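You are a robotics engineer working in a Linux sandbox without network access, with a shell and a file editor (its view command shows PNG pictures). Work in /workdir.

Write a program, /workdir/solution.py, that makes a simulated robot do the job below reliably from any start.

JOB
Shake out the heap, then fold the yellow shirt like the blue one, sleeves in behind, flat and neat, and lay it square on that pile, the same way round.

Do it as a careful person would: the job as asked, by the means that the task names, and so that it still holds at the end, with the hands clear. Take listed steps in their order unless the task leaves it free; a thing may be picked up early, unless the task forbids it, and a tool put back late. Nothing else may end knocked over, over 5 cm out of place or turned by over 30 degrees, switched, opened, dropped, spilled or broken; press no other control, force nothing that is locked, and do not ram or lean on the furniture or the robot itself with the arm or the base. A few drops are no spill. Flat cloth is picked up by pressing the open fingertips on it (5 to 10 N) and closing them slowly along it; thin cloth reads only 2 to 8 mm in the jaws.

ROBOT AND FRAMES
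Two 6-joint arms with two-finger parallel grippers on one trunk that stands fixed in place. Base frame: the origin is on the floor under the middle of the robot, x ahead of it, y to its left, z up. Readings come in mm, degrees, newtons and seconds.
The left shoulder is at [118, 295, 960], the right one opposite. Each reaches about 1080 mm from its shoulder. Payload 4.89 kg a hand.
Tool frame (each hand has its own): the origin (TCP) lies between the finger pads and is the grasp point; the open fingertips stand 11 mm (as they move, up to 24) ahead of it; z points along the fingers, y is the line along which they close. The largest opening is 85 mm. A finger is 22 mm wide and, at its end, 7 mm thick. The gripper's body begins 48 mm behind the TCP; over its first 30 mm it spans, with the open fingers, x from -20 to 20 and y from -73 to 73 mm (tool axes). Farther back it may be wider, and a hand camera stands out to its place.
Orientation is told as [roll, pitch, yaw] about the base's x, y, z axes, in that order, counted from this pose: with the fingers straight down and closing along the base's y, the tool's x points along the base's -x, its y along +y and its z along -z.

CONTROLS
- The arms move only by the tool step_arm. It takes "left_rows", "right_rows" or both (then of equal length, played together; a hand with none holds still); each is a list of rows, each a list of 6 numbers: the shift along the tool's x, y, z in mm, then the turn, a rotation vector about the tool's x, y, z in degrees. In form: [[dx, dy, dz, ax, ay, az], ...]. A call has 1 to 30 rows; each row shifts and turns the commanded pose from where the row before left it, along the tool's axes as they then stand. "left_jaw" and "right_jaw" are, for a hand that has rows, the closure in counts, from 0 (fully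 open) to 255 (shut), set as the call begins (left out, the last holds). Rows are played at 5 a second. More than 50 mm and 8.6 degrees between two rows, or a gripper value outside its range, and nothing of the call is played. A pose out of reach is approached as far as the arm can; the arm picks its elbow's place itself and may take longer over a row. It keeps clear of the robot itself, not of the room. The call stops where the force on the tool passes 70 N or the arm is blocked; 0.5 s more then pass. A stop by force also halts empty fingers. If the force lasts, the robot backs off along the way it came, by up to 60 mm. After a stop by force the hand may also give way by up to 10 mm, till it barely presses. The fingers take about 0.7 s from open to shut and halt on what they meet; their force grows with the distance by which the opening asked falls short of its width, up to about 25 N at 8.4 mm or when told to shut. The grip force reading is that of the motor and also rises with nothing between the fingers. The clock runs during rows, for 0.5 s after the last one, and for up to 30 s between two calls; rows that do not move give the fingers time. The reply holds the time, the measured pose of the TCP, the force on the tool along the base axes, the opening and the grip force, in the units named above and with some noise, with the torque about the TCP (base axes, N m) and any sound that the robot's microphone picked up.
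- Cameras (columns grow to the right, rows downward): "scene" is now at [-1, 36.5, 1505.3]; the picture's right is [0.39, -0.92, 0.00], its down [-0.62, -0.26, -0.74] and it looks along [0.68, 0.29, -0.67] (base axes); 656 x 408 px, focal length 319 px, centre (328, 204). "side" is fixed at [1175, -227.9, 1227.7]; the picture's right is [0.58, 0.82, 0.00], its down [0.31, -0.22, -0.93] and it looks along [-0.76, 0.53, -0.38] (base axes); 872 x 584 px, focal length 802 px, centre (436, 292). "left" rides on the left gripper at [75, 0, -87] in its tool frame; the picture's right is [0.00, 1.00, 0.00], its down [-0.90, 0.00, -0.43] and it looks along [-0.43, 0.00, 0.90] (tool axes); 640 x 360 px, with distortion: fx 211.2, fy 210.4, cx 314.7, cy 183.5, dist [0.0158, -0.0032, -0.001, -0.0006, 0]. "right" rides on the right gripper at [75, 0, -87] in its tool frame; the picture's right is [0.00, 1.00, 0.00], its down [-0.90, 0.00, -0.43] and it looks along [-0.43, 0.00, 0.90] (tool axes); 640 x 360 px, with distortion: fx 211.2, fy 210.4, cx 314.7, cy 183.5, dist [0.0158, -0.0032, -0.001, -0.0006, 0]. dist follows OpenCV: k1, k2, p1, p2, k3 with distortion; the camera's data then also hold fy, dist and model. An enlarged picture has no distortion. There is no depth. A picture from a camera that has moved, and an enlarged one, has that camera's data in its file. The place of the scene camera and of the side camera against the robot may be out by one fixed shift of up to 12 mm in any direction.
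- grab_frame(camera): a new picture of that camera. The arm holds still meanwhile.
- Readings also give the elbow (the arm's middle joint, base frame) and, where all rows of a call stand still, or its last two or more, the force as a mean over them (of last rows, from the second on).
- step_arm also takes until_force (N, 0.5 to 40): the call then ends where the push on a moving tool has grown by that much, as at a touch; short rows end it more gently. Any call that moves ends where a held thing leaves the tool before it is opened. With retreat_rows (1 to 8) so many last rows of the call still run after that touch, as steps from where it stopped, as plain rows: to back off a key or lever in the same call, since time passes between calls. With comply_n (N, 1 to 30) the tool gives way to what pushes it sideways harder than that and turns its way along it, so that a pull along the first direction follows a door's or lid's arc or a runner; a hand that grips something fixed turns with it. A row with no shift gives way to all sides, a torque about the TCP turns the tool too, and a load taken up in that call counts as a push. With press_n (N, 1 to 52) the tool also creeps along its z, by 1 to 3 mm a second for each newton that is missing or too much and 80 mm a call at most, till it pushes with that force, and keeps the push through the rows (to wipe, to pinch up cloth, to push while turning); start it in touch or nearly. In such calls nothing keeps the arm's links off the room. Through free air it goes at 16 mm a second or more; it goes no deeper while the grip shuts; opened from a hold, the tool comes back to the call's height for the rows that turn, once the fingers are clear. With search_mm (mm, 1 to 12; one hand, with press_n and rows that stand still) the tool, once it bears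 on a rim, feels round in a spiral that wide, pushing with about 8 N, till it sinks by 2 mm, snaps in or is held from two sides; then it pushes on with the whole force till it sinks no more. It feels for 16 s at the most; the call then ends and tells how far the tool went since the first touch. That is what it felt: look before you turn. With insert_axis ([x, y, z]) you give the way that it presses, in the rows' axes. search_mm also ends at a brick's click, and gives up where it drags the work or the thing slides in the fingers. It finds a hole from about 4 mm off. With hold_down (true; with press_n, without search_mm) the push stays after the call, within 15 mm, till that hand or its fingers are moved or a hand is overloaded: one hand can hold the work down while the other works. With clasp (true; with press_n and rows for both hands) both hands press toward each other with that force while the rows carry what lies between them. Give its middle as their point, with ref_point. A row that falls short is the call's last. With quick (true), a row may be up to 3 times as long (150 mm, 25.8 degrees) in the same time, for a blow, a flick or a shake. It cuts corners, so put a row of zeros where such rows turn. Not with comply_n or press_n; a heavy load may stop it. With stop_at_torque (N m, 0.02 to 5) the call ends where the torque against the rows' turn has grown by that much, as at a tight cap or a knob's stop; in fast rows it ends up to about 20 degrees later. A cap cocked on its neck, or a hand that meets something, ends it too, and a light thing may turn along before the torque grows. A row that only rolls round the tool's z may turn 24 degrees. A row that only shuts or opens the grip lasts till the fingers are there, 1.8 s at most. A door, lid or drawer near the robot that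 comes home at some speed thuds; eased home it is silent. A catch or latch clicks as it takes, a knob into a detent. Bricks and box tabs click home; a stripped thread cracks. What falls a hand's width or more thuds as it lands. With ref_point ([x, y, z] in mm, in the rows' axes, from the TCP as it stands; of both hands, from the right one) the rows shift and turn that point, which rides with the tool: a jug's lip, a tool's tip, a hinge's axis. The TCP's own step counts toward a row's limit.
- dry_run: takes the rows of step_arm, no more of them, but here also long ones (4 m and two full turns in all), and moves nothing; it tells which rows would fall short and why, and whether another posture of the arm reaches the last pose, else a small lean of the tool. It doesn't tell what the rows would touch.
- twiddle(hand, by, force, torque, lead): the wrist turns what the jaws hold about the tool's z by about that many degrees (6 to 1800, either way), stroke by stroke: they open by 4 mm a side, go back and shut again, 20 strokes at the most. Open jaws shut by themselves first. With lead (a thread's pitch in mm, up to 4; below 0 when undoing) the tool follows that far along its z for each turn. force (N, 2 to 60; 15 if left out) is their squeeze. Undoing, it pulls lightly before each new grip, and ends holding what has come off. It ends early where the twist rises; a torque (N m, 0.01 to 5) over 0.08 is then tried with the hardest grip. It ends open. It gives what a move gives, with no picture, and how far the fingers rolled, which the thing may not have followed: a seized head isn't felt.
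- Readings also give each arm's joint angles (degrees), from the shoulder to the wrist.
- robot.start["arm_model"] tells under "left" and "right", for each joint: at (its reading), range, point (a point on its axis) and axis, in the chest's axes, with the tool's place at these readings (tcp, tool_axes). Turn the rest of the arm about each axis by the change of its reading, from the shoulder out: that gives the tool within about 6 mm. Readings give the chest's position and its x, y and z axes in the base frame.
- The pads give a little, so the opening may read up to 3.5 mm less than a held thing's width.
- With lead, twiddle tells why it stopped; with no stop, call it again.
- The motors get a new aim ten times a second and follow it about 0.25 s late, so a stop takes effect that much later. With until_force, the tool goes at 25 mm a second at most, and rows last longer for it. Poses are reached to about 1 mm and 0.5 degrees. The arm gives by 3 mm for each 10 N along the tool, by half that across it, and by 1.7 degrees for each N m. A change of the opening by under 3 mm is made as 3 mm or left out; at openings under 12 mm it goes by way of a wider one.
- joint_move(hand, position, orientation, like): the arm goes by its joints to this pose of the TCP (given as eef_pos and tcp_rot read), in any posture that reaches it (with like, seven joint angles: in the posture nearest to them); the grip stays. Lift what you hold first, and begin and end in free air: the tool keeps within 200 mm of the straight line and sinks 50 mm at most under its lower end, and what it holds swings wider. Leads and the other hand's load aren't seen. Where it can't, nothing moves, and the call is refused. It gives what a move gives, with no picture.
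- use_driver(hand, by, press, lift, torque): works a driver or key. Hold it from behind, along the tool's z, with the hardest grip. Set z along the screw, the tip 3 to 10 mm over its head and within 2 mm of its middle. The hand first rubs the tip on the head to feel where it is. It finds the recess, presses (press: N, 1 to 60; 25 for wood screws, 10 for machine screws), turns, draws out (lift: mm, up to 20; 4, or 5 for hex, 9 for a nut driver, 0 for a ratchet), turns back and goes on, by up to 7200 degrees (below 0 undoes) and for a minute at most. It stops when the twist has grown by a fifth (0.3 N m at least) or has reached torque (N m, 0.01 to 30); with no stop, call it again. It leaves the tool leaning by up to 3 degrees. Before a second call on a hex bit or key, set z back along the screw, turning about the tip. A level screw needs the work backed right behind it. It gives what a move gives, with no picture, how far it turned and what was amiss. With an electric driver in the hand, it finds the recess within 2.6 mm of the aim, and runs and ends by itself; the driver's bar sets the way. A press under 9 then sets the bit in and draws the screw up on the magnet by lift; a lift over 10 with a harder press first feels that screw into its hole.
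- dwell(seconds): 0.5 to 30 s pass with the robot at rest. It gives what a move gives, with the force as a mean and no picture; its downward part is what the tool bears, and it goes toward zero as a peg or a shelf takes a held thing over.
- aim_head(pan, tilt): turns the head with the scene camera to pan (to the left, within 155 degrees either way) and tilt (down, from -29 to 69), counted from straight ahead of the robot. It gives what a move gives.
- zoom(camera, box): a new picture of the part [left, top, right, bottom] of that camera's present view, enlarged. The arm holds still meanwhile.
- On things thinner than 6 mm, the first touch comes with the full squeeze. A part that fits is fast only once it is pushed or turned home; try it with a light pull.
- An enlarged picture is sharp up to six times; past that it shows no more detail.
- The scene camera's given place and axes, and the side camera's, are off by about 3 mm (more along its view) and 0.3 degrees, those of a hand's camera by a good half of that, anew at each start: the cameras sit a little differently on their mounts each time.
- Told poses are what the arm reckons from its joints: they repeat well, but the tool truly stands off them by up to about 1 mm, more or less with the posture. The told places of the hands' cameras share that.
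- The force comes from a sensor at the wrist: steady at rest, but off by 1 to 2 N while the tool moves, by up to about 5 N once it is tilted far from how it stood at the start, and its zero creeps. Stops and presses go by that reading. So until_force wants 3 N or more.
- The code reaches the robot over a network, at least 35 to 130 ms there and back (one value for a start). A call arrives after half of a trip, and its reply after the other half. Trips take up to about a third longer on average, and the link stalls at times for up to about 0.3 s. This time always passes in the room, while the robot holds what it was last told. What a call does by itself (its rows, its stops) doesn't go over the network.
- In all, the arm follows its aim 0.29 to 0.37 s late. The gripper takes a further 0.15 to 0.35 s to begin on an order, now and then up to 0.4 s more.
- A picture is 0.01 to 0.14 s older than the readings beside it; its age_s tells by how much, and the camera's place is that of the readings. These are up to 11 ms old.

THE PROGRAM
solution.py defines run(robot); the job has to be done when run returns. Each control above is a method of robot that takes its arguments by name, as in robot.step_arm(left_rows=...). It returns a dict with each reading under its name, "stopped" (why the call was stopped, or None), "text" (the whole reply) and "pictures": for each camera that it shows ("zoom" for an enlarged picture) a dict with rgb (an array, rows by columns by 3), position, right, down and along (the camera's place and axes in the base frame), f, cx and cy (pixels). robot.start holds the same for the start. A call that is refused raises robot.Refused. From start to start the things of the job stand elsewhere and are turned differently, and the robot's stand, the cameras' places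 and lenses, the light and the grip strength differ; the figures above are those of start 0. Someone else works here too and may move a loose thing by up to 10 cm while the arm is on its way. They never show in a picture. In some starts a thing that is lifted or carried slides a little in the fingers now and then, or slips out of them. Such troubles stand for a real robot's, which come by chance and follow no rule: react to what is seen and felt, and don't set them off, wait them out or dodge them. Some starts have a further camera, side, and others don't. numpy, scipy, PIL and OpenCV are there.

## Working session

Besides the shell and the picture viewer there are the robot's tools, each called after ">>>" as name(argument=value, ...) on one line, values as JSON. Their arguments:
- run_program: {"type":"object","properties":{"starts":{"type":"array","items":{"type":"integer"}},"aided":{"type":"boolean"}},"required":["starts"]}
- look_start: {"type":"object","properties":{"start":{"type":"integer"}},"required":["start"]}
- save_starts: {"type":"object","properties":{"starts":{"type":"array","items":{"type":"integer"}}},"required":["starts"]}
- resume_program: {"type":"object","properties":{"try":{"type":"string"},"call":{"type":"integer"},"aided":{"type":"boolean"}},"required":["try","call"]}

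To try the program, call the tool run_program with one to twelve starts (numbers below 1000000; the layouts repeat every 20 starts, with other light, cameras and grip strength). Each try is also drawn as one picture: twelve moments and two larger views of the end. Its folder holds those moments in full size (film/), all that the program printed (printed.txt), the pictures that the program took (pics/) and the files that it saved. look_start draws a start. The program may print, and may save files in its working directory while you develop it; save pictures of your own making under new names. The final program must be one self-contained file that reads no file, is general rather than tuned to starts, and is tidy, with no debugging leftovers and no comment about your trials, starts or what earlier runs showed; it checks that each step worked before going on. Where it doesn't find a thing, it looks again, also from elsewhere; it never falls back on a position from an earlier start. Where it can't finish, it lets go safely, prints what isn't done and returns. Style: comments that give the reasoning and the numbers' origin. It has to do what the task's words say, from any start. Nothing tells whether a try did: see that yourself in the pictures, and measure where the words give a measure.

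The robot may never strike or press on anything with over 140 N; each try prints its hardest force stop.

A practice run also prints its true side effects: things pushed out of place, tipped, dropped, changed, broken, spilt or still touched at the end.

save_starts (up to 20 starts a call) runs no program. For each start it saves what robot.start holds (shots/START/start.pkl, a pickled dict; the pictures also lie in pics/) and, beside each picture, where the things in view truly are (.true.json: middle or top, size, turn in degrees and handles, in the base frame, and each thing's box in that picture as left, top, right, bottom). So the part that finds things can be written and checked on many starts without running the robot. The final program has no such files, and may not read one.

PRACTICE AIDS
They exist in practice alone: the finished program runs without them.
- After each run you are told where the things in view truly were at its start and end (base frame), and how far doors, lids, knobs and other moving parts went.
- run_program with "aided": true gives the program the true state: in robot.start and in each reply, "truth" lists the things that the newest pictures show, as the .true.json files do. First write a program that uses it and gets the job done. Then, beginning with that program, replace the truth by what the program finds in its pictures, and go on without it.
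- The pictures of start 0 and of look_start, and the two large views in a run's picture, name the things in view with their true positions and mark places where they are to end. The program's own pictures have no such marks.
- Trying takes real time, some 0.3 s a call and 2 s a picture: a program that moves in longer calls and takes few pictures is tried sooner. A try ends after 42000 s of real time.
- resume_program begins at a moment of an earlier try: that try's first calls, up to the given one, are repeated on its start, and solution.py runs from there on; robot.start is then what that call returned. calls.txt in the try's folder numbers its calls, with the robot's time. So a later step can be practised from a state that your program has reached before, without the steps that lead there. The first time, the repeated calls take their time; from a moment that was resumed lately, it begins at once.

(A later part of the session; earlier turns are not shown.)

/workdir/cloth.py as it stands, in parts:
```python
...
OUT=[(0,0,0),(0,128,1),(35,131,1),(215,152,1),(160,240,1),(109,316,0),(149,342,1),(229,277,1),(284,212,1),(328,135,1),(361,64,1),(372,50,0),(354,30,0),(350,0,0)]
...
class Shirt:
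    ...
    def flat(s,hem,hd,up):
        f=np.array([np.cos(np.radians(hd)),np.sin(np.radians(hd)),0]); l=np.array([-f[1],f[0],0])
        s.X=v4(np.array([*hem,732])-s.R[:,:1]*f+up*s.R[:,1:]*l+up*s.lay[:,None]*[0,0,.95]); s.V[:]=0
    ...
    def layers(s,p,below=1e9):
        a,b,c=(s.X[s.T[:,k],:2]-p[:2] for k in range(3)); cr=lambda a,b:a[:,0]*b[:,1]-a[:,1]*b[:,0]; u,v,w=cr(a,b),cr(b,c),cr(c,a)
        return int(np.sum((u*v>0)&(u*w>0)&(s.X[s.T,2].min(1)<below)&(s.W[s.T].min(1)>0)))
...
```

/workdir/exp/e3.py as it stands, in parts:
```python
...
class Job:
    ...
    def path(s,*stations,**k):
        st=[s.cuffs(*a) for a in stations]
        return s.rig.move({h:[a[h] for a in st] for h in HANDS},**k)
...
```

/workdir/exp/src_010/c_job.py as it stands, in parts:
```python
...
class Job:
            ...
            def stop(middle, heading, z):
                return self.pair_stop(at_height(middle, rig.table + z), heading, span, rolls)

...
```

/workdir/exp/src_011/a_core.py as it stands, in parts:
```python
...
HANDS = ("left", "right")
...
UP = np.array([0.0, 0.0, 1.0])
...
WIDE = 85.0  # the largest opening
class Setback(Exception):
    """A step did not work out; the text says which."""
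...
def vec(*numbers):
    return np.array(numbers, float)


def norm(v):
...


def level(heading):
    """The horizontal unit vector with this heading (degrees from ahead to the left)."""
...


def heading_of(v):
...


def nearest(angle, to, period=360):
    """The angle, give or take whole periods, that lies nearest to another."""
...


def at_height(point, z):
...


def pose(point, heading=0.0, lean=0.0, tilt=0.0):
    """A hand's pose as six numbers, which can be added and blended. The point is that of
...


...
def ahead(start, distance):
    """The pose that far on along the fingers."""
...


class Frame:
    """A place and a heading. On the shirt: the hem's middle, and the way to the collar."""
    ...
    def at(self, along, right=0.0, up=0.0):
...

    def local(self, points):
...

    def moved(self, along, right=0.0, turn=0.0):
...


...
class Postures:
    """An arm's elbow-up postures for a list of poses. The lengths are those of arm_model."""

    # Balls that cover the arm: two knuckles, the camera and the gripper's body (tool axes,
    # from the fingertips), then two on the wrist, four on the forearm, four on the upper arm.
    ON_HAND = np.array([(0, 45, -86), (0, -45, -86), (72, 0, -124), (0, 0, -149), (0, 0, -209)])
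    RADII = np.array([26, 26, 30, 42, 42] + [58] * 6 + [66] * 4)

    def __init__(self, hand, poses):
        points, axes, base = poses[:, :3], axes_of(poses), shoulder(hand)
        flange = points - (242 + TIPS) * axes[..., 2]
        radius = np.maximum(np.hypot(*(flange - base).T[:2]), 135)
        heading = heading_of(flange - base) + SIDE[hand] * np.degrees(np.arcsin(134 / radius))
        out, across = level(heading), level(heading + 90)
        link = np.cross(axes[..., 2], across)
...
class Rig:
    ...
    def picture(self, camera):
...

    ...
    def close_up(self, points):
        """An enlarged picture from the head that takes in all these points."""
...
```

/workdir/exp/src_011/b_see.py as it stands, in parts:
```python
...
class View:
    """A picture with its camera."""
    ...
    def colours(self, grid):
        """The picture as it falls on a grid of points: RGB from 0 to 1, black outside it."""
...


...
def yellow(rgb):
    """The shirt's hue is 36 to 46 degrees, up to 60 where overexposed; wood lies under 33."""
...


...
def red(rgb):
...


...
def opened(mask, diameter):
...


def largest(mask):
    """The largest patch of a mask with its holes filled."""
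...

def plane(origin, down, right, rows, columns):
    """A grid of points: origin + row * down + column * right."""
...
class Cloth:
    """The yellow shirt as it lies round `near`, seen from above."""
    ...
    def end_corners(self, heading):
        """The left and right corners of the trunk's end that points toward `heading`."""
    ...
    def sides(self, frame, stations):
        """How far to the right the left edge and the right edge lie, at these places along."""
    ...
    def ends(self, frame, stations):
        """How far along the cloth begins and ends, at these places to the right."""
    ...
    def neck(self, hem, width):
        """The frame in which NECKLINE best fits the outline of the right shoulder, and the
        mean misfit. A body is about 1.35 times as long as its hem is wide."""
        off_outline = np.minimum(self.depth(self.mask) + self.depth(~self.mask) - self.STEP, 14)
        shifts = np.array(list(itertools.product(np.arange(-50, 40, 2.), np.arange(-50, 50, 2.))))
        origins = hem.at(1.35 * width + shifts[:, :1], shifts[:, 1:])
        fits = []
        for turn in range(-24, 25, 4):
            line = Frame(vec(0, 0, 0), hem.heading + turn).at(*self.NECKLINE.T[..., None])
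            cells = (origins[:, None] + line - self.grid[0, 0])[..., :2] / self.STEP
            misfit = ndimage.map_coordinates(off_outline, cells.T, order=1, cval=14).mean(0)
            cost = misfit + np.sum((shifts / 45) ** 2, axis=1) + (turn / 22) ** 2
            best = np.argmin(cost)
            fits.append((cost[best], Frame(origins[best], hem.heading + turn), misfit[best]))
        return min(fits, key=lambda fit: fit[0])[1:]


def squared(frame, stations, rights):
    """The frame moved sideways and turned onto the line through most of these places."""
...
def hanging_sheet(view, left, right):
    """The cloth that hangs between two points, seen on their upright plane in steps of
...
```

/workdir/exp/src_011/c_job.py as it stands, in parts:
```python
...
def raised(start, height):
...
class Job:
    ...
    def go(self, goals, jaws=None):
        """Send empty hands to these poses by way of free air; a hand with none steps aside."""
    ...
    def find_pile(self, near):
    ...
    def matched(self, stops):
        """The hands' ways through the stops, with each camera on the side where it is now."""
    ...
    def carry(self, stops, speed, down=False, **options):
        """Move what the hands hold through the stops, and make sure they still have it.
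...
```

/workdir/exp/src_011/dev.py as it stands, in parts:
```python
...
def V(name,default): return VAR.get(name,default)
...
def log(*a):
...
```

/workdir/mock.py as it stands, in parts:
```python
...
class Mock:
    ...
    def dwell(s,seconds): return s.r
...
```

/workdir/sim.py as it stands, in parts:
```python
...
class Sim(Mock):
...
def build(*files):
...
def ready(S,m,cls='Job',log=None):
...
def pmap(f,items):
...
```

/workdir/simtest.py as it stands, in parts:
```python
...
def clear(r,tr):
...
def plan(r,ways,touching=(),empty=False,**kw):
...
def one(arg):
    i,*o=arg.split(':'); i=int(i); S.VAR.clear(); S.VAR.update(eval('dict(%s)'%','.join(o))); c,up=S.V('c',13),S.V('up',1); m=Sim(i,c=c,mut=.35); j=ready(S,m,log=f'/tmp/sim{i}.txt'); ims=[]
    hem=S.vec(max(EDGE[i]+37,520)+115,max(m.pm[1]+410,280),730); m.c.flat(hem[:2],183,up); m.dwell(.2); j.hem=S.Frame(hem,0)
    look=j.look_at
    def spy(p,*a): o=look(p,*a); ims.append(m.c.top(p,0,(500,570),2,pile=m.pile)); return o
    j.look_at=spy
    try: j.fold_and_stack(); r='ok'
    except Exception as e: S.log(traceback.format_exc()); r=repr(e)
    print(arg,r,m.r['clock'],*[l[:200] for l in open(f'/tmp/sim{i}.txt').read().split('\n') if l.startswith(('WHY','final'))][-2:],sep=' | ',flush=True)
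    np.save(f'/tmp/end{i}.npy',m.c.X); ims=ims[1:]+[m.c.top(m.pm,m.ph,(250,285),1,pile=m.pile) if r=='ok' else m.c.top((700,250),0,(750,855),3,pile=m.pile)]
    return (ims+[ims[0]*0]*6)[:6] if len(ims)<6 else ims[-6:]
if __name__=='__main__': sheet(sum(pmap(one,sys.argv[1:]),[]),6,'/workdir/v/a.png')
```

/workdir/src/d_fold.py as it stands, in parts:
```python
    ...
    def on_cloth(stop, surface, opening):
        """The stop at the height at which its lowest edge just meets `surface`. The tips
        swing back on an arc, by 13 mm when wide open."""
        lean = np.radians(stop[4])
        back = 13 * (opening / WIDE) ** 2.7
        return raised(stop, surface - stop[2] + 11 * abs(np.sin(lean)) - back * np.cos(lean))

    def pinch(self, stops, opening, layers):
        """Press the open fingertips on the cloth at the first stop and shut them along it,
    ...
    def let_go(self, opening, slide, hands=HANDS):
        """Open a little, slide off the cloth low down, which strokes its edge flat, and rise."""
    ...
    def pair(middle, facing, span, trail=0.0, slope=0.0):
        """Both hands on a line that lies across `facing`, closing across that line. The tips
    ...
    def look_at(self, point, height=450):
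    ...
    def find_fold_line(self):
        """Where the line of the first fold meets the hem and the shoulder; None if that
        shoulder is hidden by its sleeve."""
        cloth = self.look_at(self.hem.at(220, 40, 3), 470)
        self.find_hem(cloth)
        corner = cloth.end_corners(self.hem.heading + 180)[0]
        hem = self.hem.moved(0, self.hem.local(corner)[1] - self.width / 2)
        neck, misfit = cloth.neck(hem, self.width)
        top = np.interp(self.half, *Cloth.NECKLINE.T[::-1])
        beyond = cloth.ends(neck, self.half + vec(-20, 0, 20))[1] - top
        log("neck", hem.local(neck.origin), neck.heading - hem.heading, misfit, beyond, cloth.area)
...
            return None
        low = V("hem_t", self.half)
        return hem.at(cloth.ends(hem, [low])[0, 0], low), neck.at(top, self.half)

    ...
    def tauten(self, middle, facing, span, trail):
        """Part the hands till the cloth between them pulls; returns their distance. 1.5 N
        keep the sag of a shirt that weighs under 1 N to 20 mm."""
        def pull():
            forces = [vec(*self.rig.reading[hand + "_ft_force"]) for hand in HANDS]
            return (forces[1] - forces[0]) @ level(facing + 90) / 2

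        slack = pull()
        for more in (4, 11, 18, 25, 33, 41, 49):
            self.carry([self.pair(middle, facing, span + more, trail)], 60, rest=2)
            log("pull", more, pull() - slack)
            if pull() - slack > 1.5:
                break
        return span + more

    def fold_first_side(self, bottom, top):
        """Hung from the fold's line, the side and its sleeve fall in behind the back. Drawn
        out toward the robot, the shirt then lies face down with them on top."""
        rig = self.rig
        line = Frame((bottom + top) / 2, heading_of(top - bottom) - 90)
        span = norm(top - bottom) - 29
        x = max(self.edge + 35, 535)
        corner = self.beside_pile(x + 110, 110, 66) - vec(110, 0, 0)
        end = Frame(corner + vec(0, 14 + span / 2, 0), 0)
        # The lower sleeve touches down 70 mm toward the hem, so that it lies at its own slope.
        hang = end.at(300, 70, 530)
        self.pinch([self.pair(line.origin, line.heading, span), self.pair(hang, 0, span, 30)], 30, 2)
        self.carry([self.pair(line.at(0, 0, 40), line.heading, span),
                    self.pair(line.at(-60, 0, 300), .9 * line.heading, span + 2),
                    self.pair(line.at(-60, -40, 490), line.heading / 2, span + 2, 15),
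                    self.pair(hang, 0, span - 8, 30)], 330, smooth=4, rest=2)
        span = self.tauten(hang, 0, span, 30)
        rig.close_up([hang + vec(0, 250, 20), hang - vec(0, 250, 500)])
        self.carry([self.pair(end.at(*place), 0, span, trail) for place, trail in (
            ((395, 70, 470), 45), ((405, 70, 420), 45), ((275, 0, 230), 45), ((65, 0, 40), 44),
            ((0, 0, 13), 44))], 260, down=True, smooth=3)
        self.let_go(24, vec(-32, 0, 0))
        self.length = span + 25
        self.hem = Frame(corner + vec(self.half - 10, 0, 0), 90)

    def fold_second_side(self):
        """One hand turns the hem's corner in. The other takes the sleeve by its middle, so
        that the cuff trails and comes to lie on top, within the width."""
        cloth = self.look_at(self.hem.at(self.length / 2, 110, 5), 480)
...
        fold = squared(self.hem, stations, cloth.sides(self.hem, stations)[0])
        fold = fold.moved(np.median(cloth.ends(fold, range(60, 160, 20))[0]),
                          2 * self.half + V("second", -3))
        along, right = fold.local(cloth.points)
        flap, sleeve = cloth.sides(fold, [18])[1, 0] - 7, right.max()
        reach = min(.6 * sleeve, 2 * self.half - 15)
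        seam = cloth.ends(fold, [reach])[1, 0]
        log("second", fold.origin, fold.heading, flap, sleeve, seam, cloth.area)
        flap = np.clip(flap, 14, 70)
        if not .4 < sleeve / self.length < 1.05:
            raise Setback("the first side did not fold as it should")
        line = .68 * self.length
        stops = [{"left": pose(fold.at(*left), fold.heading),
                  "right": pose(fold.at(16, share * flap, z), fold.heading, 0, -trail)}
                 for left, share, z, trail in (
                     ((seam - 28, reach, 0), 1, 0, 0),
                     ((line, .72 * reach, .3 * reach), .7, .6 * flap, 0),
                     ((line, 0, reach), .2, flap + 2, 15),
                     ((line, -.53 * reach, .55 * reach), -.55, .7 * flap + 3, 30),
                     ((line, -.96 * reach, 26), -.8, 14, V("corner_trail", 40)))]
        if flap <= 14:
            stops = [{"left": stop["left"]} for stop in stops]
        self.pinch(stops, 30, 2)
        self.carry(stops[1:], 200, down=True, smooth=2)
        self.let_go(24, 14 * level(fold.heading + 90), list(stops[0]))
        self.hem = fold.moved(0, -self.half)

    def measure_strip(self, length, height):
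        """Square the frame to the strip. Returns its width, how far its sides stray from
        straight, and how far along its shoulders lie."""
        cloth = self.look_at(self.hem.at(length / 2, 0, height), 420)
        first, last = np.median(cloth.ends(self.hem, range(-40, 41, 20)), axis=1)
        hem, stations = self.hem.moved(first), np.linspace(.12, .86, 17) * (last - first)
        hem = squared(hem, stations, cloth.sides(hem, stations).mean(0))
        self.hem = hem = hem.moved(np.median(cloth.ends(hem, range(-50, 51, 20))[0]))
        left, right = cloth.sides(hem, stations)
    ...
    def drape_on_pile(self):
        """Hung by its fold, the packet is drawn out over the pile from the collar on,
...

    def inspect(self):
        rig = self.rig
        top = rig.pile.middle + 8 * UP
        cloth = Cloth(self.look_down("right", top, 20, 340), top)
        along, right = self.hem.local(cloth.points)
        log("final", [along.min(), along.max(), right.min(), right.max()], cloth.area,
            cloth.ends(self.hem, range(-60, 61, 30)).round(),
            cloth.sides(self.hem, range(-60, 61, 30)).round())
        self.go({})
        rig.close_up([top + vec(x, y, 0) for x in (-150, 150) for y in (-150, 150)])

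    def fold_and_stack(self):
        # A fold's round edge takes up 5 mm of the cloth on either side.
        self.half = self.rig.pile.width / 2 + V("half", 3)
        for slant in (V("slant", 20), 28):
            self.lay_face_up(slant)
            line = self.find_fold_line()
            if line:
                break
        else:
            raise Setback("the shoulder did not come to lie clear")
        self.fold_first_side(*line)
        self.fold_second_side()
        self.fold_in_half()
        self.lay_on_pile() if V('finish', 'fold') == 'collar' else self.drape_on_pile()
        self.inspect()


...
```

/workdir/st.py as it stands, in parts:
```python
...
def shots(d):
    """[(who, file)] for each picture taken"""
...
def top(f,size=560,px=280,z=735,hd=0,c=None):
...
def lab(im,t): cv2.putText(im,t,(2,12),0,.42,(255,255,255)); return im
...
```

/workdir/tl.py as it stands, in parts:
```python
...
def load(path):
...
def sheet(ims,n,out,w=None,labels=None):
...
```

View /workdir/v/a.png

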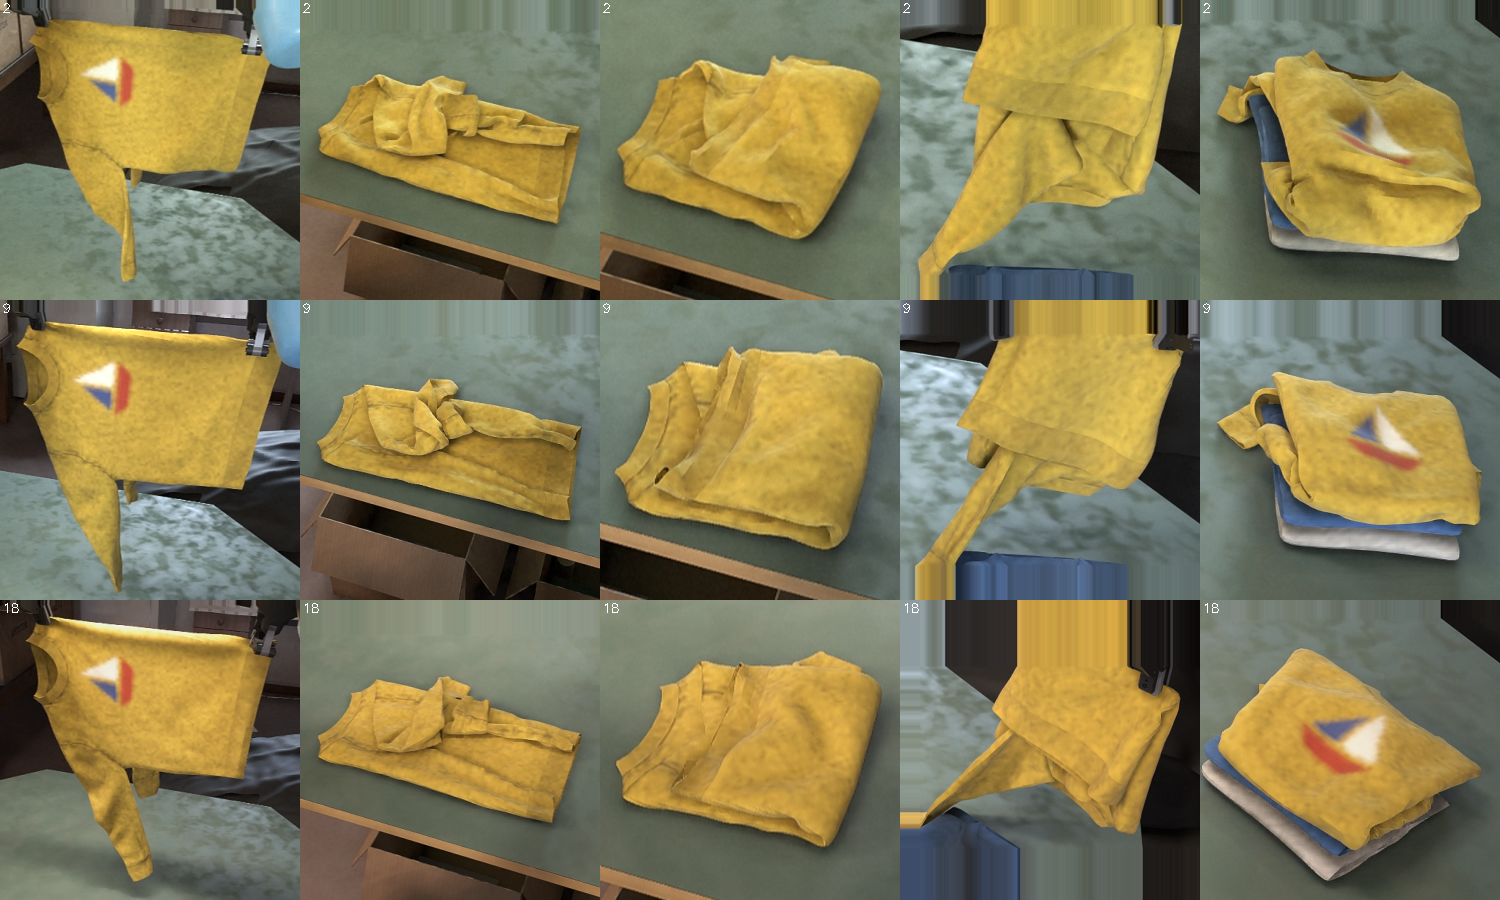

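```bash
cd /workdir; export OMP_NUM_THREADS=1 OPENBLAS_NUM_THREADS=1
cat > /tmp/r4.py <<'E'
import sys; sys.path.insert(0,'/workdir')
from sim import *
from st import *
S=build('src/a_core.py','src/b_see.py','src/c_job.py','src/d_fold.py'); np.set_printoptions(precision=0,suppress=True,linewidth=200); vec=S.vec
def P(p,r):
    h,t,pi=Rot.from_euler('xyz',r,degrees=True).as_euler('ZXY',degrees=True); return S.ahead(S.pose(p,h,-pi,t),24)
for l,r in((([906,319,962],[0,-4,10]),([550,250,914],[0,-3,8])),(([906,319,962],[0,-4,10]),([550,256,962],[0,-4,10])),(([912,250,879],[0,0,0]),([558,234,870],[0,0,2])),(([913,263,756],[0,0,5]),([551,234,756],[0,0,5]))):
    A=[S.Postures(h,P(*x)[None]).balls[0] for h,x in zip(H,(l,r))]; D=S.cdist(*A)-S.Postures.RADII-S.Postures.RADII[:,None]
    print([(a,b,round(D[a,b])) for a,b in np.argwhere(D<D.min()+22).tolist()])
print(A[0][5:],A[1][3:9])
for k in (0,1,2,3,5,8,9,11,12,14,16,18):
    d=f'runs/011_start{k}'; f=[f for w,f in shots(d) if 'find_fold_line' in w and 'zoom' not in f][-1]
    c=S.Cloth(S.View(load(f)),vec(750,280,733)); r,l=c.end_corners(176); hem=S.Frame((l+r)/2,S.heading_of(l-r)-90)
    pr=S.opened(c.mask&~S.yellow(c.rgb),3); rd=S.largest(S.opened(c.mask&S.red(c.rgb),3))
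    tz=[float(x) for x in re.findall(r"top_z': ([\d.]+)",open(d+'/log.txt').read())]
    print(k,pr.sum()*4,rd.sum()*4,np.array(hem.local(c.grid[rd].mean(0))) if rd.any() else None,np.array([a for a,b in zip(tz,[0]+tz) if a!=b and a<900][2:])-730)
E
python3 /tmp/r4.py; for k in 1 2 5 8 9 11 12 16 18; do echo $k $(grep "press_n" runs/011_start$k/log.txt | sed 's/.* t=//; s/ real[^|]*|//; s/[lr] \[[^]]*\] \[[^]]*\] F\[[^]]*\]//g' | cut -d' ' -f2- | tr '\n' ';'); done
```

```text
[(14, 5, 37), (14, 6, 29)]
[(14, 5, 18), (14, 6, 8)]
[(14, 5, 26), (14, 6, 8)]
[(13, 6, 69), (14, 5, 51), (14, 6, 51)]
[[ 913.  263.  998.]
 [ 813.  266.  998.]
 [ 816.  393.  998.]
 [ 743.  396. 1025.]
 [ 651.  400. 1058.]
 [ 559.  404. 1092.]
 [ 153.  279. 1003.]
 [ 251.  277. 1046.]
 [ 348.  274. 1089.]
 [ 445.  272. 1132.]] [[ 551.  234.  881.]
 [ 551.  234.  941.]
 [ 551.  234.  998.]
 [ 479.  165.  998.]
 [ 566.   73.  998.]
 [ 517.   24. 1035.]]
0 3704 724 [187.  15.] [36.]
1 3748 768 [187.  11.] [35. 27. 39. 50.]
2 3536 652 [186.   9.] [38. 32. 45. 50. 97.]
3 3548 792 [184.  13.] [33.]
5 3620 756 [186.  16.] [32. 27. 39. 49.]
8 3276 616 [192.  12.] [ 42.  31.  61.  45. 104. 101.]
9 3640 764 [188.  19.] [35. 33. 45. 47. 89.]
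11 3936 808 [192.   4.] [31. 25. 45.]
12 3436 692 [183.  19.] [ 33.  33.  51.  54. 101.  97.]
14 1616 568 [180.  19.] [33. 36.]
16 3532 724 [182.  12.] [34. 38. 47. 50.]
18 3136 672 [189.  14.] [41. 22. 46. 90.]
1 w2.4 | w1.6 ; w3.1 | w3.1 ; w3.6 | w2.4 ; w3.1 | w4.0 ; w0.0 | w4.3 ; w0.0 ;
2 w2.3 | w2.7 ; w3.5 | w3.5 ; w2.7 | w2.0 ; w1.6 | w2.0 ; w7.0 | w0.0 ; w3.9 ;
5 w2.3 | w2.9 ; w2.9 | w3.2 ; w3.2 | w2.9 ; w3.6 | w2.3 ; w0.0 | w3.2 ; w0.0 ;
8 w2.8 | w2.8 ; w3.6 | w3.6 ; w3.2 | w2.4 ; w2.4 | w2.8 ; w1.5 | w3.2 ;
9 w1.6 | w2.4 ; w4.0 | w3.2 ; w2.8 | w3.2 ; w2.8 | w4.4 ; w6.0 | w3.2 ;
11 w2.7 | w2.3 ; w2.7 | w3.4 ; w3.0 | w2.3 ; w4.6 | w4.6 ; w0.0 | w4.9 ; w0.0 ;
12 w1.6 | w2.9 ; w3.2 | w4.3 ; w2.9 | w2.9 ; w2.0 | w4.0 ; w0.0 | w3.2 ; w2.0 ;
16 w1.9 | w4.3 ; w3.6 | w2.9 ; w3.1 ; w1.6 | w3.1 ; w0.8 | w6.5 ;
18 w2.4 | w2.4 ; w4.0 | w3.6 ; w2.8 | w2.8 ; w4.8 | w2.4 ; w3.2 | w4.8 ;
```

```bash
cd /workdir; export OMP_NUM_THREADS=1 OPENBLAS_NUM_THREADS=1
python3 - <<'E'
p='/workdir/src/a_core.py'; s=open(p).read()
s=s.replace("[58] * 6 + [66] * 4)","[58] * 6 + [70] * 3 + [90])")
open(p,'w').write(s)
p='/workdir/src/b_see.py'; s=open(p).read()
s=s.replace('''        origins = hem.at(1.35 * width + shifts[:, :1], shifts[:, 1:])
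''','''        motif = self.grid[largest(opened(self.mask & red(self.rgb), 3))]
        if len(motif) > 100:  # the print is centred, so it shows which way the body runs
            hem = Frame(hem.origin, heading_of(motif.mean(0) - hem.origin))
        origins = hem.at(1.33 * width + shifts[:, :1], shifts[:, 1:])
''').replace("np.arange(-50, 40, 2.), np.arange(-50, 50, 2.)","np.arange(-26, 27, 2.), repeat=2").replace("range(-24, 25, 4)","range(-16, 17, 4)").replace("np.sum((shifts / 45) ** 2, axis=1) + (turn / 22) ** 2","np.sum((shifts / (25, 16)) ** 2, axis=1) + (turn / 14) ** 2").replace("1.35 times","1.33 times")
open(p,'w').write(s)
E
cat > /tmp/r5.py <<'E'
import sys; sys.path.insert(0,'/workdir')
from sim import *
from st import *
S=build('src/a_core.py','src/b_see.py','src/c_job.py','src/d_fold.py'); np.set_printoptions(precision=0,suppress=True,linewidth=200); vec=S.vec; ims=[]
for d in sorted(glob.glob('runs/%s_*'%sys.argv[1])):
  for f in [f for w,f in shots(d) if 'find_fold_line' in w and 'zoom' not in f]:
    c=S.Cloth(S.View(load(f)),vec(750,280,733)); r,l=c.end_corners(176); hem=S.Frame((l+r)/2,S.heading_of(l-r)-90)
    neck,mis=c.neck(hem,253); im=top(f,400,260,733,c=(800,280))
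    for a,t in S.Cloth.NECKLINE: p=neck.at(a,t); cv2.circle(im,(int(130-(p[1]-280)*.65),int(130-(p[0]-800)*.65)),1,(255,0,0),-1)
    ims.append(lab(im,f'{d[9:]} {mis:.1f} {np.array(hem.local(neck.origin))} {c.ends(neck,vec(73,93,113))[1]+2}'))
sheet(ims,6,'v/a.png')
E
python3 /tmp/r5.py 011
```

```text
(no output)
```

View /workdir/v/a.png

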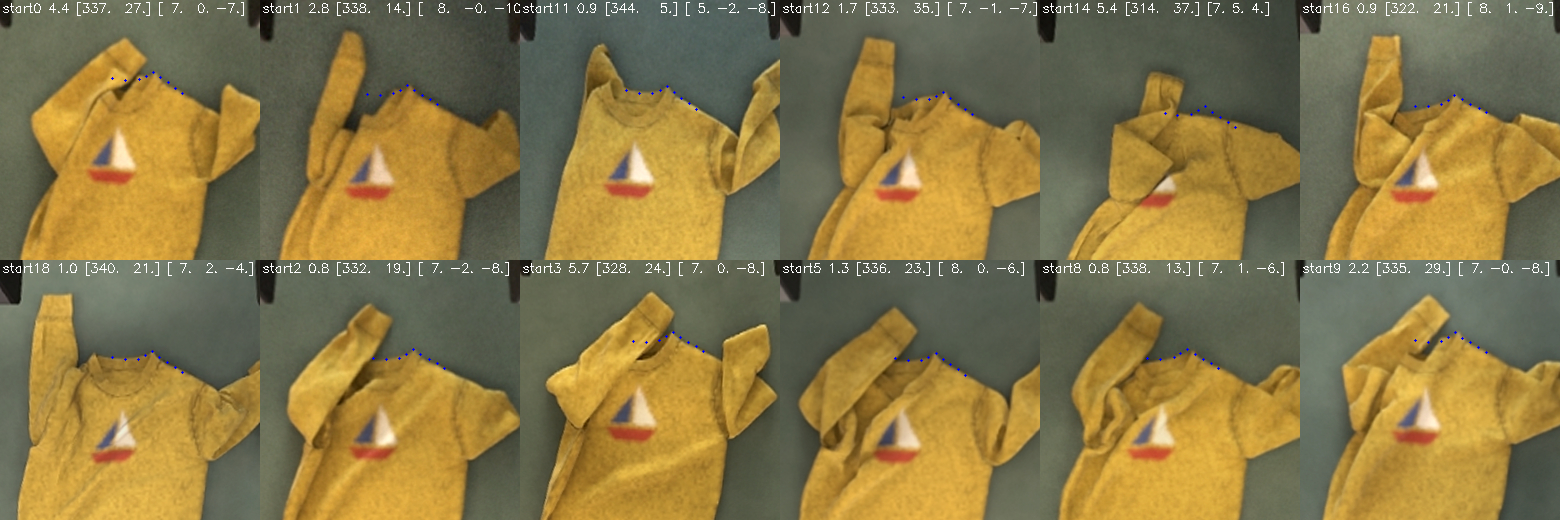

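```bash
cd /workdir; export OMP_NUM_THREADS=1 OPENBLAS_NUM_THREADS=1
python3 - <<'E'
p='/workdir/src/b_see.py'; s=open(p).read()
s=s.replace('''order=1, cval=14).mean(0)
            cost = misfit + np''','''order=1, cval=14)
            cost = misfit.mean(0) + np''').replace("hem.heading + turn), misfit[best]))","hem.heading + turn),\n                         misfit[4:, best].mean()))").replace("mean misfit. A body","mean misfit from the collar's tip on. A body")
open(p,'w').write(s)
p='/workdir/src/d_fold.py'; s=open(p).read()
s=s.replace('''if misfit > V("misfit", 5) or beyond.max() > 25:''','''if misfit > 3.5 or abs(beyond - (7, 0, -8)).max() > 10:''')
s=s.replace('''        lean = np.radians(stop[4])
        back = 13 * (opening / WIDE) ** 2.7
        return raised(stop, surface - stop[2] + 11 * abs(np.sin(lean)) - back * np.cos(lean))''','''        lean, tilt = np.abs(np.radians(stop[4:]))
        back = 13 * (opening / WIDE) ** 2.7
        return raised(stop, surface - stop[2] + 11 * np.sin(lean) - back * np.cos(lean)
                      + (opening / 2 + 7) * np.sin(tilt))''')
s=s.replace('V("hem_t", self.half)','V("hem_t", 68)')
a=s.index('        self.carry([self.pair(end.at(*place), 0, span, trail)'); b=s.index('        self.let_go(24, vec(-32')
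s=s[:a]+'''        for run in range(V("side_run", 490), 380, -15):
            stops = [self.pair(end.at(*place), 0, span, trail) for place, trail in (
                ((run - 30, 90, 515), 60), ((run, 90, 455), 60), ((275, 0, 230), 45),
                ((65, 0, 40), 44), ((0, 0, 13), 44))]
            if rig.plan(self.matched(stops)):
                break
        self.carry(stops, 300, down=True, smooth=2)
'''+s[b:]
s=s.replace("hang = end.at(300, 70, 530)","hang = end.at(300, 80, 535)").replace("touches down 70 mm","touches down 90 mm").replace("for more in (4, 11, 18, 25, 33, 41, 49):","for more in (12, 20, 28, 36, 44, 52):").replace('''            if pull() - slack > 1.5:
                break
        return span + more''','''            if pull() - slack > 1.3:
                return span + more
        raise Setback("the fingers did not get hem and shoulder")''')
a=s.index('    def fold_second_side'); b=s.index('    def inspect')
s=s[:a]+'''    def fold_second_side(self):
        """The sleeve draws its side over. It is taken a little beyond its middle, so that
        the cuff trails and comes to lie on top, within the width."""
        cloth = self.look_at(self.hem.at(self.length / 2, 130, 5), 500)
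        stations = np.linspace(.14, .84, 15) * self.length
        fold = squared(self.hem, stations, cloth.sides(self.hem, stations)[0])
        fold = fold.moved(np.median(cloth.ends(fold, range(60, 160, 20))[0]),
                          2 * self.half + V("second", 0))
        along, right = fold.local(cloth.points)
        sleeve = right.max()
        reach = min(V("reach", 166), sleeve - 35)
        if not .5 < sleeve / self.length < 1.05:
            raise Setback("the first side did not fold as it should")
        seam = cloth.ends(fold, [reach])[1, 0]
        log("second", fold.origin, fold.heading, cloth.sides(fold, [18])[1, 0], sleeve, seam)
        if V("sleeve", "Z") == "Z":
            line, depth = V("line", .66) * self.length, V("depth", .92)
            stops = [{"left": pose(fold.at(*place), fold.heading + turn)} for place, turn in (
                ((seam - 34, reach, 0), 0), ((line, .72 * reach, .3 * reach), 0),
                ((line, 5, depth * reach), 0), ((line, -.5 * reach, (depth - .42) * reach), 0),
                ((line, -depth * reach, 24), 0))]
            slide = 16 * level(fold.heading + 90)
        else:
            root = fold.at(self.length - 8)
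            cuff = cloth.points[right > sleeve - 70]
            distance = np.linalg.norm(cuff - root, axis=1)
            cuff = at_height(cuff[distance > distance.max() - 36].mean(0), root[2])
            reach, way = norm(cuff - root), fold.heading + V("way", 152)
            stops = [{"left": pose(*stop)} for stop in (
                (cuff, heading_of(cuff - root) + 90),
                (fold.at(.55 * self.length, 110, .45 * reach), heading_of(cuff - root) + 80),
                (fold.at(.57 * self.length, 0, .8 * reach), way - 180),
                (root + .72 * reach * level(way - 18) + .42 * reach * UP, way - 120),
                (root + (reach - 22) * level(way) + 18 * UP, way - 100, 0, 40))]
            slide = 20 * level(way)
        self.pinch(stops, 30, 2)
        self.carry(stops[1:], 200, down=True, smooth=2)
        self.let_go(26, slide, ["left"])
        self.hem = fold.moved(0, -self.half)

    def measure_strip(self, length, height):
        """Square the frame to the edge of the first fold, which is the straight one.
        Returns the cloth and its width."""
        cloth = self.look_at(self.hem.at(length / 2, 0, height), 420)
        first, last = np.median(cloth.ends(self.hem, range(-40, 41, 20)), axis=1)
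        hem, stations = self.hem.moved(first), np.linspace(.1, .84, 17) * (last - first)
        hem = squared(hem, stations, cloth.sides(hem, stations)[0])
        left, right = cloth.sides(hem, stations)
        width = np.percentile(right, 35)
        self.hem = hem.moved(np.median(cloth.ends(hem, range(40, 141, 20))[0]), width / 2)
        log("strip", self.hem.origin, hem.heading, width, last - first, left.astype(int),
            right.astype(int))
        return cloth, width

    def tuck_in(self):
        """Turn in whatever still sticks out on the second side, be it a cuff or the side
        itself. Returns the cloth as it then lies, and its width."""
        for attempt in range(V("tucks", 3)):
            cloth, width = self.measure_strip(self.length, 8)
            fold = self.hem.moved(0, np.clip(width, 2 * self.half - 10, 2 * self.half) - width / 2)
            along, right = fold.local(cloth.points)
            out = right.max()
            log("out", out, along[right.argmax()])
            if out < V("out", 16) or attempt == V("tucks", 3) - 1:
                break
            place = np.clip(np.median(along[right > out - 6]), 16, self.length - 30)
            # A flap of under 30 mm would spring back, so a shorter one is taken deeper.
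            flap = max(out - 8, 22)
            stops = [{"left": pose(fold.at(place, x, z), fold.heading, 0, -trail)}
                     for x, z, trail in ((out - 10, 0, 0), (.6 * out - 8, .6 * flap + 4, 0),
                                         (0, flap + 10, 15), (-.6 * flap, .6 * flap + 16, 30),
                                         (out - 8 - 2 * flap, 20, 35))]
            self.pinch(stops, 30, 2)
            self.carry(stops[1:], 200, down=True, smooth=2)
            self.let_go(24, 12 * level(fold.heading + 90), ["left"])
        return cloth, width

    def shoulders(self, cloth, hem, width):
        """The frame between the strip's shoulders, where the hands are to hold it."""
        top = np.median(cloth.ends(hem, range(-40, 41, 20))[1])
        stations = top - np.linspace(40, 110, 8)
        edge = squared(hem, stations, cloth.sides(hem, stations)[0])
        edge = Frame(edge.at(top - 40), (edge.heading + hem.heading) / 2)
        width = min(width, cloth.sides(edge, [-10])[1, 0])
        return edge.moved(cloth.ends(edge, [20, width - 20])[1].mean(), width / 2), width

    def fold_in_half(self, cloth, width):
        """Take the hem to the shoulders. First the strip is drawn toward the pile, which
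        brings the shoulders into the right arm's reach. Returns the frame between the
        shoulders and the width there."""
        rig, hem = self.rig, self.hem
        length = hem.local(self.shoulders(cloth, hem, width)[0].origin)[0]
        left, right = cloth.sides(hem, [22])[:, 0]
        span, facing, inset = min(right - left - 44, 150), hem.heading - 180, V("half_in", 19)
        places = (left + right) / 2 + vec(-span, span) / 2
        near, far = (hem.at(along + inset, place)
                     for along, place in zip(cloth.ends(hem, places)[0], places))
        askew, drawn = nearest(heading_of(far - near) - 90, facing), hem.moved(-115)
        # The round of the fold takes up 20 mm more than a sharp one would.
        half = length / 2 - 12 - inset
        stops = [self.pair((near + far) / 2, askew, span),
                 self.pair((near + far) / 2 + 45 * UP, askew, span),
                 self.pair(hem.at(-65, 0, 115), askew, span, -20),
                 self.pair(drawn.at(length / 2 - 5, 0, half), facing, span)]
        self.pinch(stops + [self.pair(drawn.at(length - 30, 0, 26), facing, span)], 32, 3)
        self.carry(stops[1:], 180, smooth=2)
        top, width = self.shoulders(Cloth(rig.picture("right"), drawn.at(length, 0, 8)), drawn, width)
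        log("top", drawn.local(top.origin), length, top.heading - hem.heading, width)
        if norm(top.origin - drawn.at(length)) > 60:
            top = drawn.moved(length)
        end = top.moved(-inset - V("short", 0))
        facing = 2 * (top.heading - 180) - (askew + top.heading - hem.heading)
        self.carry([self.pair(end.at(-back, 0, z), facing, span, trail) for back, z, trail in (
            (half - 30, half - 2, 15), (35, 55, 20), (0, 24, V("half_trail", 20)))],
            180, down=True, smooth=2)
        self.let_go(30, V("half_sweep", 28) * level(top.heading))
        self.hem = top.moved(-length / 2)

    def lift_packet(self):
        """Pinched through shoulders and hem, the packet hangs as a shut pouch that keeps the
        sleeves in. Returns the frame between the hands, their distance and its length."""
        rig = self.rig
        opening, inset, tilt = V("last", (36, 20, 4))
        for attempt in range(3):
            cloth, width = self.measure_strip(self.length / 2, 14)
            top, width = self.shoulders(cloth, self.hem, width)
            length = self.hem.local(top.origin)[0]
            grasp, span, facing = top.moved(-inset), np.clip(width - 48, 126, 150), top.heading - 180
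            stops = [self.pair(grasp.origin, facing, span, tilt),
                     self.pair(grasp.at(-12, 0, 45), facing, span),
                     self.pair(grasp.at(-85, 0, 100), facing, span)]
            self.pinch(stops + [self.pair(rig.pile.middle + 90 * UP, rig.pile.heading, span)],
                       opening, 6 - tilt / 2)
            self.carry(stops[1:], 180, smooth=2)
            behind = plane(grasp.at(0, 0, 6), level(top.heading), level(top.heading - 90),
                           np.arange(-22, 10, 2.), np.arange(0, span / 2 + 20, 2.))
            left_lying = [yellow(rig.picture(hand).colours(behind + shift * level(top.heading + 90))
                                 ).mean() for hand, shift in zip(HANDS, (0, span / 2 + 20))]
            log("left lying", left_lying, length, width)
            if max(left_lying) < .5:
                return grasp, span, length - inset, inset
            self.carry([stops[1], self.pair(grasp.at(4, 0, 22), facing, span)], 150, smooth=2)
            self.let_go(opening, 20 * level(top.heading))
            opening, inset = opening + 8, inset + 5
        raise Setback("the folded shirt could not be taken up whole")

    def lay_on_pile(self):
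        """Draw the packet out over the pile from the fold to the collar, which turns it
        face up."""
        rig = self.rig
        self.find_pile(rig.pile.middle)
        grasp, span, held, inset = self.lift_packet()
        pile, facing = Frame(rig.pile.middle, rig.pile.heading), grasp.heading - 180
        near = -(held + inset + 12) / 2 + V("near", 6)
        high = grasp.at(-held, 0, held + 105)
        self.carry([self.pair(grasp.at(40 - held, 0, held), facing, span),
                    self.pair(high, facing + 20, span),
                    self.pair((high + pile.at(near, 0, held + 55)) / 2,
                              (facing + pile.heading) / 2 + 10, span),
                    self.pair(pile.at(near - 5, 0, held + 45), pile.heading, span)],
                   220, smooth=4, rest=1)
        view = rig.close_up([pile.at(near, 170, 280), pile.at(near, -170, -80)])
        mask, _ = hanging_sheet(view, rig.aim["left"][:3], rig.aim["right"][:3])
        log("pouch", held, (3 * (len(mask) - np.argmax(mask[::-1], axis=0)) * mask.any(0))[30:111:5])
        self.carry([self.pair(pile.at(near + along, 0, z), pile.heading, span, trail)
                    for along, z, trail in ((0, held - 4, 0), (.42 * held, .72 * held, -15),
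                                            (held - 22, 48, -30), (held - 6, V("last_z", 22), -30))],
                   150, down=True, smooth=2)
        rig.close_up([pile.at(150, 150, 100), pile.at(-150, -150, -20), pile.at(-150, 150, -20)])
        self.let_go(V("last_open", 36), V("sweep", 45) * level(pile.heading))
        self.hem = pile

'''+s[b:]
s=s.replace("        self.fold_in_half()\n        self.lay_on_pile() if V('finish', 'fold') == 'collar' else self.drape_on_pile()\n        self.inspect()\n","        self.finish()\n").replace('''        self.fold_second_side()
        self.finish()
''','''        self.finish()

    def finish(self):
        self.fold_second_side()
        self.fold_in_half(*self.tuck_in())
        self.lay_on_pile()
        self.inspect()
''').replace('V("slant", 20), 28','V("slant", 14), 20')
open(p,'w').write(s)
E
cat > simfin.py <<'E'
"""own sim from the state after the first side (cached): simfin.py layout[:k=v] ..."""
from simtest import *
import os
class Done(Exception): pass
def one(arg):
    i,*o=arg.split(':'); i=int(i); S.VAR.clear(); S.VAR.update(eval('dict(%s)'%','.join(o))); c=S.V('c',16); m=Sim(i,c=c,mut=.35); lg=f'/tmp/fin{sys.argv.index(arg)}.txt'; j=ready(S,m,log=lg); ims=[]; f=f'/tmp/side_{i}_{c}.pkl'
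    def shot(*a): im=m.c.top(*a,pile=m.pile); cv2.putText(im,f'{arg} {m.c.X[:,2].max()-730:.0f}',(2,12),0,.4,(255,255,255)); ims.append(im)
    try:
        if not os.path.exists(f):
            hem=S.vec(max(EDGE[i]+37,520)+115,max(m.pm[1]+410,280),730); m.c.flat(hem[:2],183,1); m.dwell(.2); j.hem=S.Frame(hem,0); j.finish=lambda:0; j.fold_and_stack(); del j.finish; j.go({})
            pickle.dump((m.c.X,j.hem.origin,j.length,j.half),open(f,'wb'))
        else: m.c.flat((1500,1500),0,1); m.asleep=True; j.go({}); m.c.X[:],o,j.length,j.half=pickle.load(open(f,'rb')); j.hem=S.Frame(o,90)
        look=j.look_at
        def spy(p,*a): o=look(p,*a); k=2 if not ims else 1.5; shot(p,0,(250*k,270*k),k); return o
        j.look_at=spy; j.finish(); r='ok'
    except Exception as e: S.log(traceback.format_exc()); r=repr(e)
    print(arg,r,*[l[:70] for l in open(lg).read().split('\n') if l.startswith(('final','top','left ly','out'))],sep=' | ',flush=True)
    shot(m.pm,m.ph,(250,270),1) if r=='ok' else shot((700,250),0,(750,810),3)
    return (ims+[ims[0]*0]*6)[:6]
if __name__=='__main__': sheet(sum(pmap(one,sys.argv[1:]),[]),6,'/workdir/v/a.png')
E
time python3 simfin.py 3 5:c=18 "3:sleeve='D'" "5:c=18:sleeve='D'"
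```

```text
5:c=18 | ok | out 16.0 301.0 | out 23.15 111.09 | out 25.58 309.2 | top [318.25, 0.15] 343.26 2.15 203.22 | left lying [0.04, 0.0] 170.47 212.61 | final [-80.52, 108.17, -113.02, 104.78] 31380.0 [[-76.0, -73.0, -36.0,
3 | ok | out 29.16 122.63 | out 33.02 114.75 | out 32.36 119.47 | top [316.32, 5.13] 342.53 1.21 206.89 | left lying [0.15, 0.05] 168.06 214.33 | final [-71.08, 103.82, -110.28, 113.15] 30600.0 [[-70.0, -71.0, -7.0, 
5:c=18:sleeve='D' | ok | out 54.0 158.0 | out 56.84 164.49 | out 53.59 155.88 | top [316.31, 14.98] 348.99 -0.56 206.44 | left lying [0.1, 0.0] 162.62 227.17 | final [-60.63, 112.54, -118.84, 114.96] 29768.0 [[-58.0, -56.0, -45.0,
3:sleeve='D' | ok | out 62.0 173.0 | out 53.35 159.9 | out 51.03 149.32 | top [322.98, 16.48] 349.77 -0.52 213.15 | left lying [0.19, 0.08] 159.02 218.07 | final [-67.42, 96.29, -115.93, 118.97] 29340.0 [[-66.0, -63.0, -29.0, 
real	5m7.549s
user	9m49.490s
sys	0m0.370s
```

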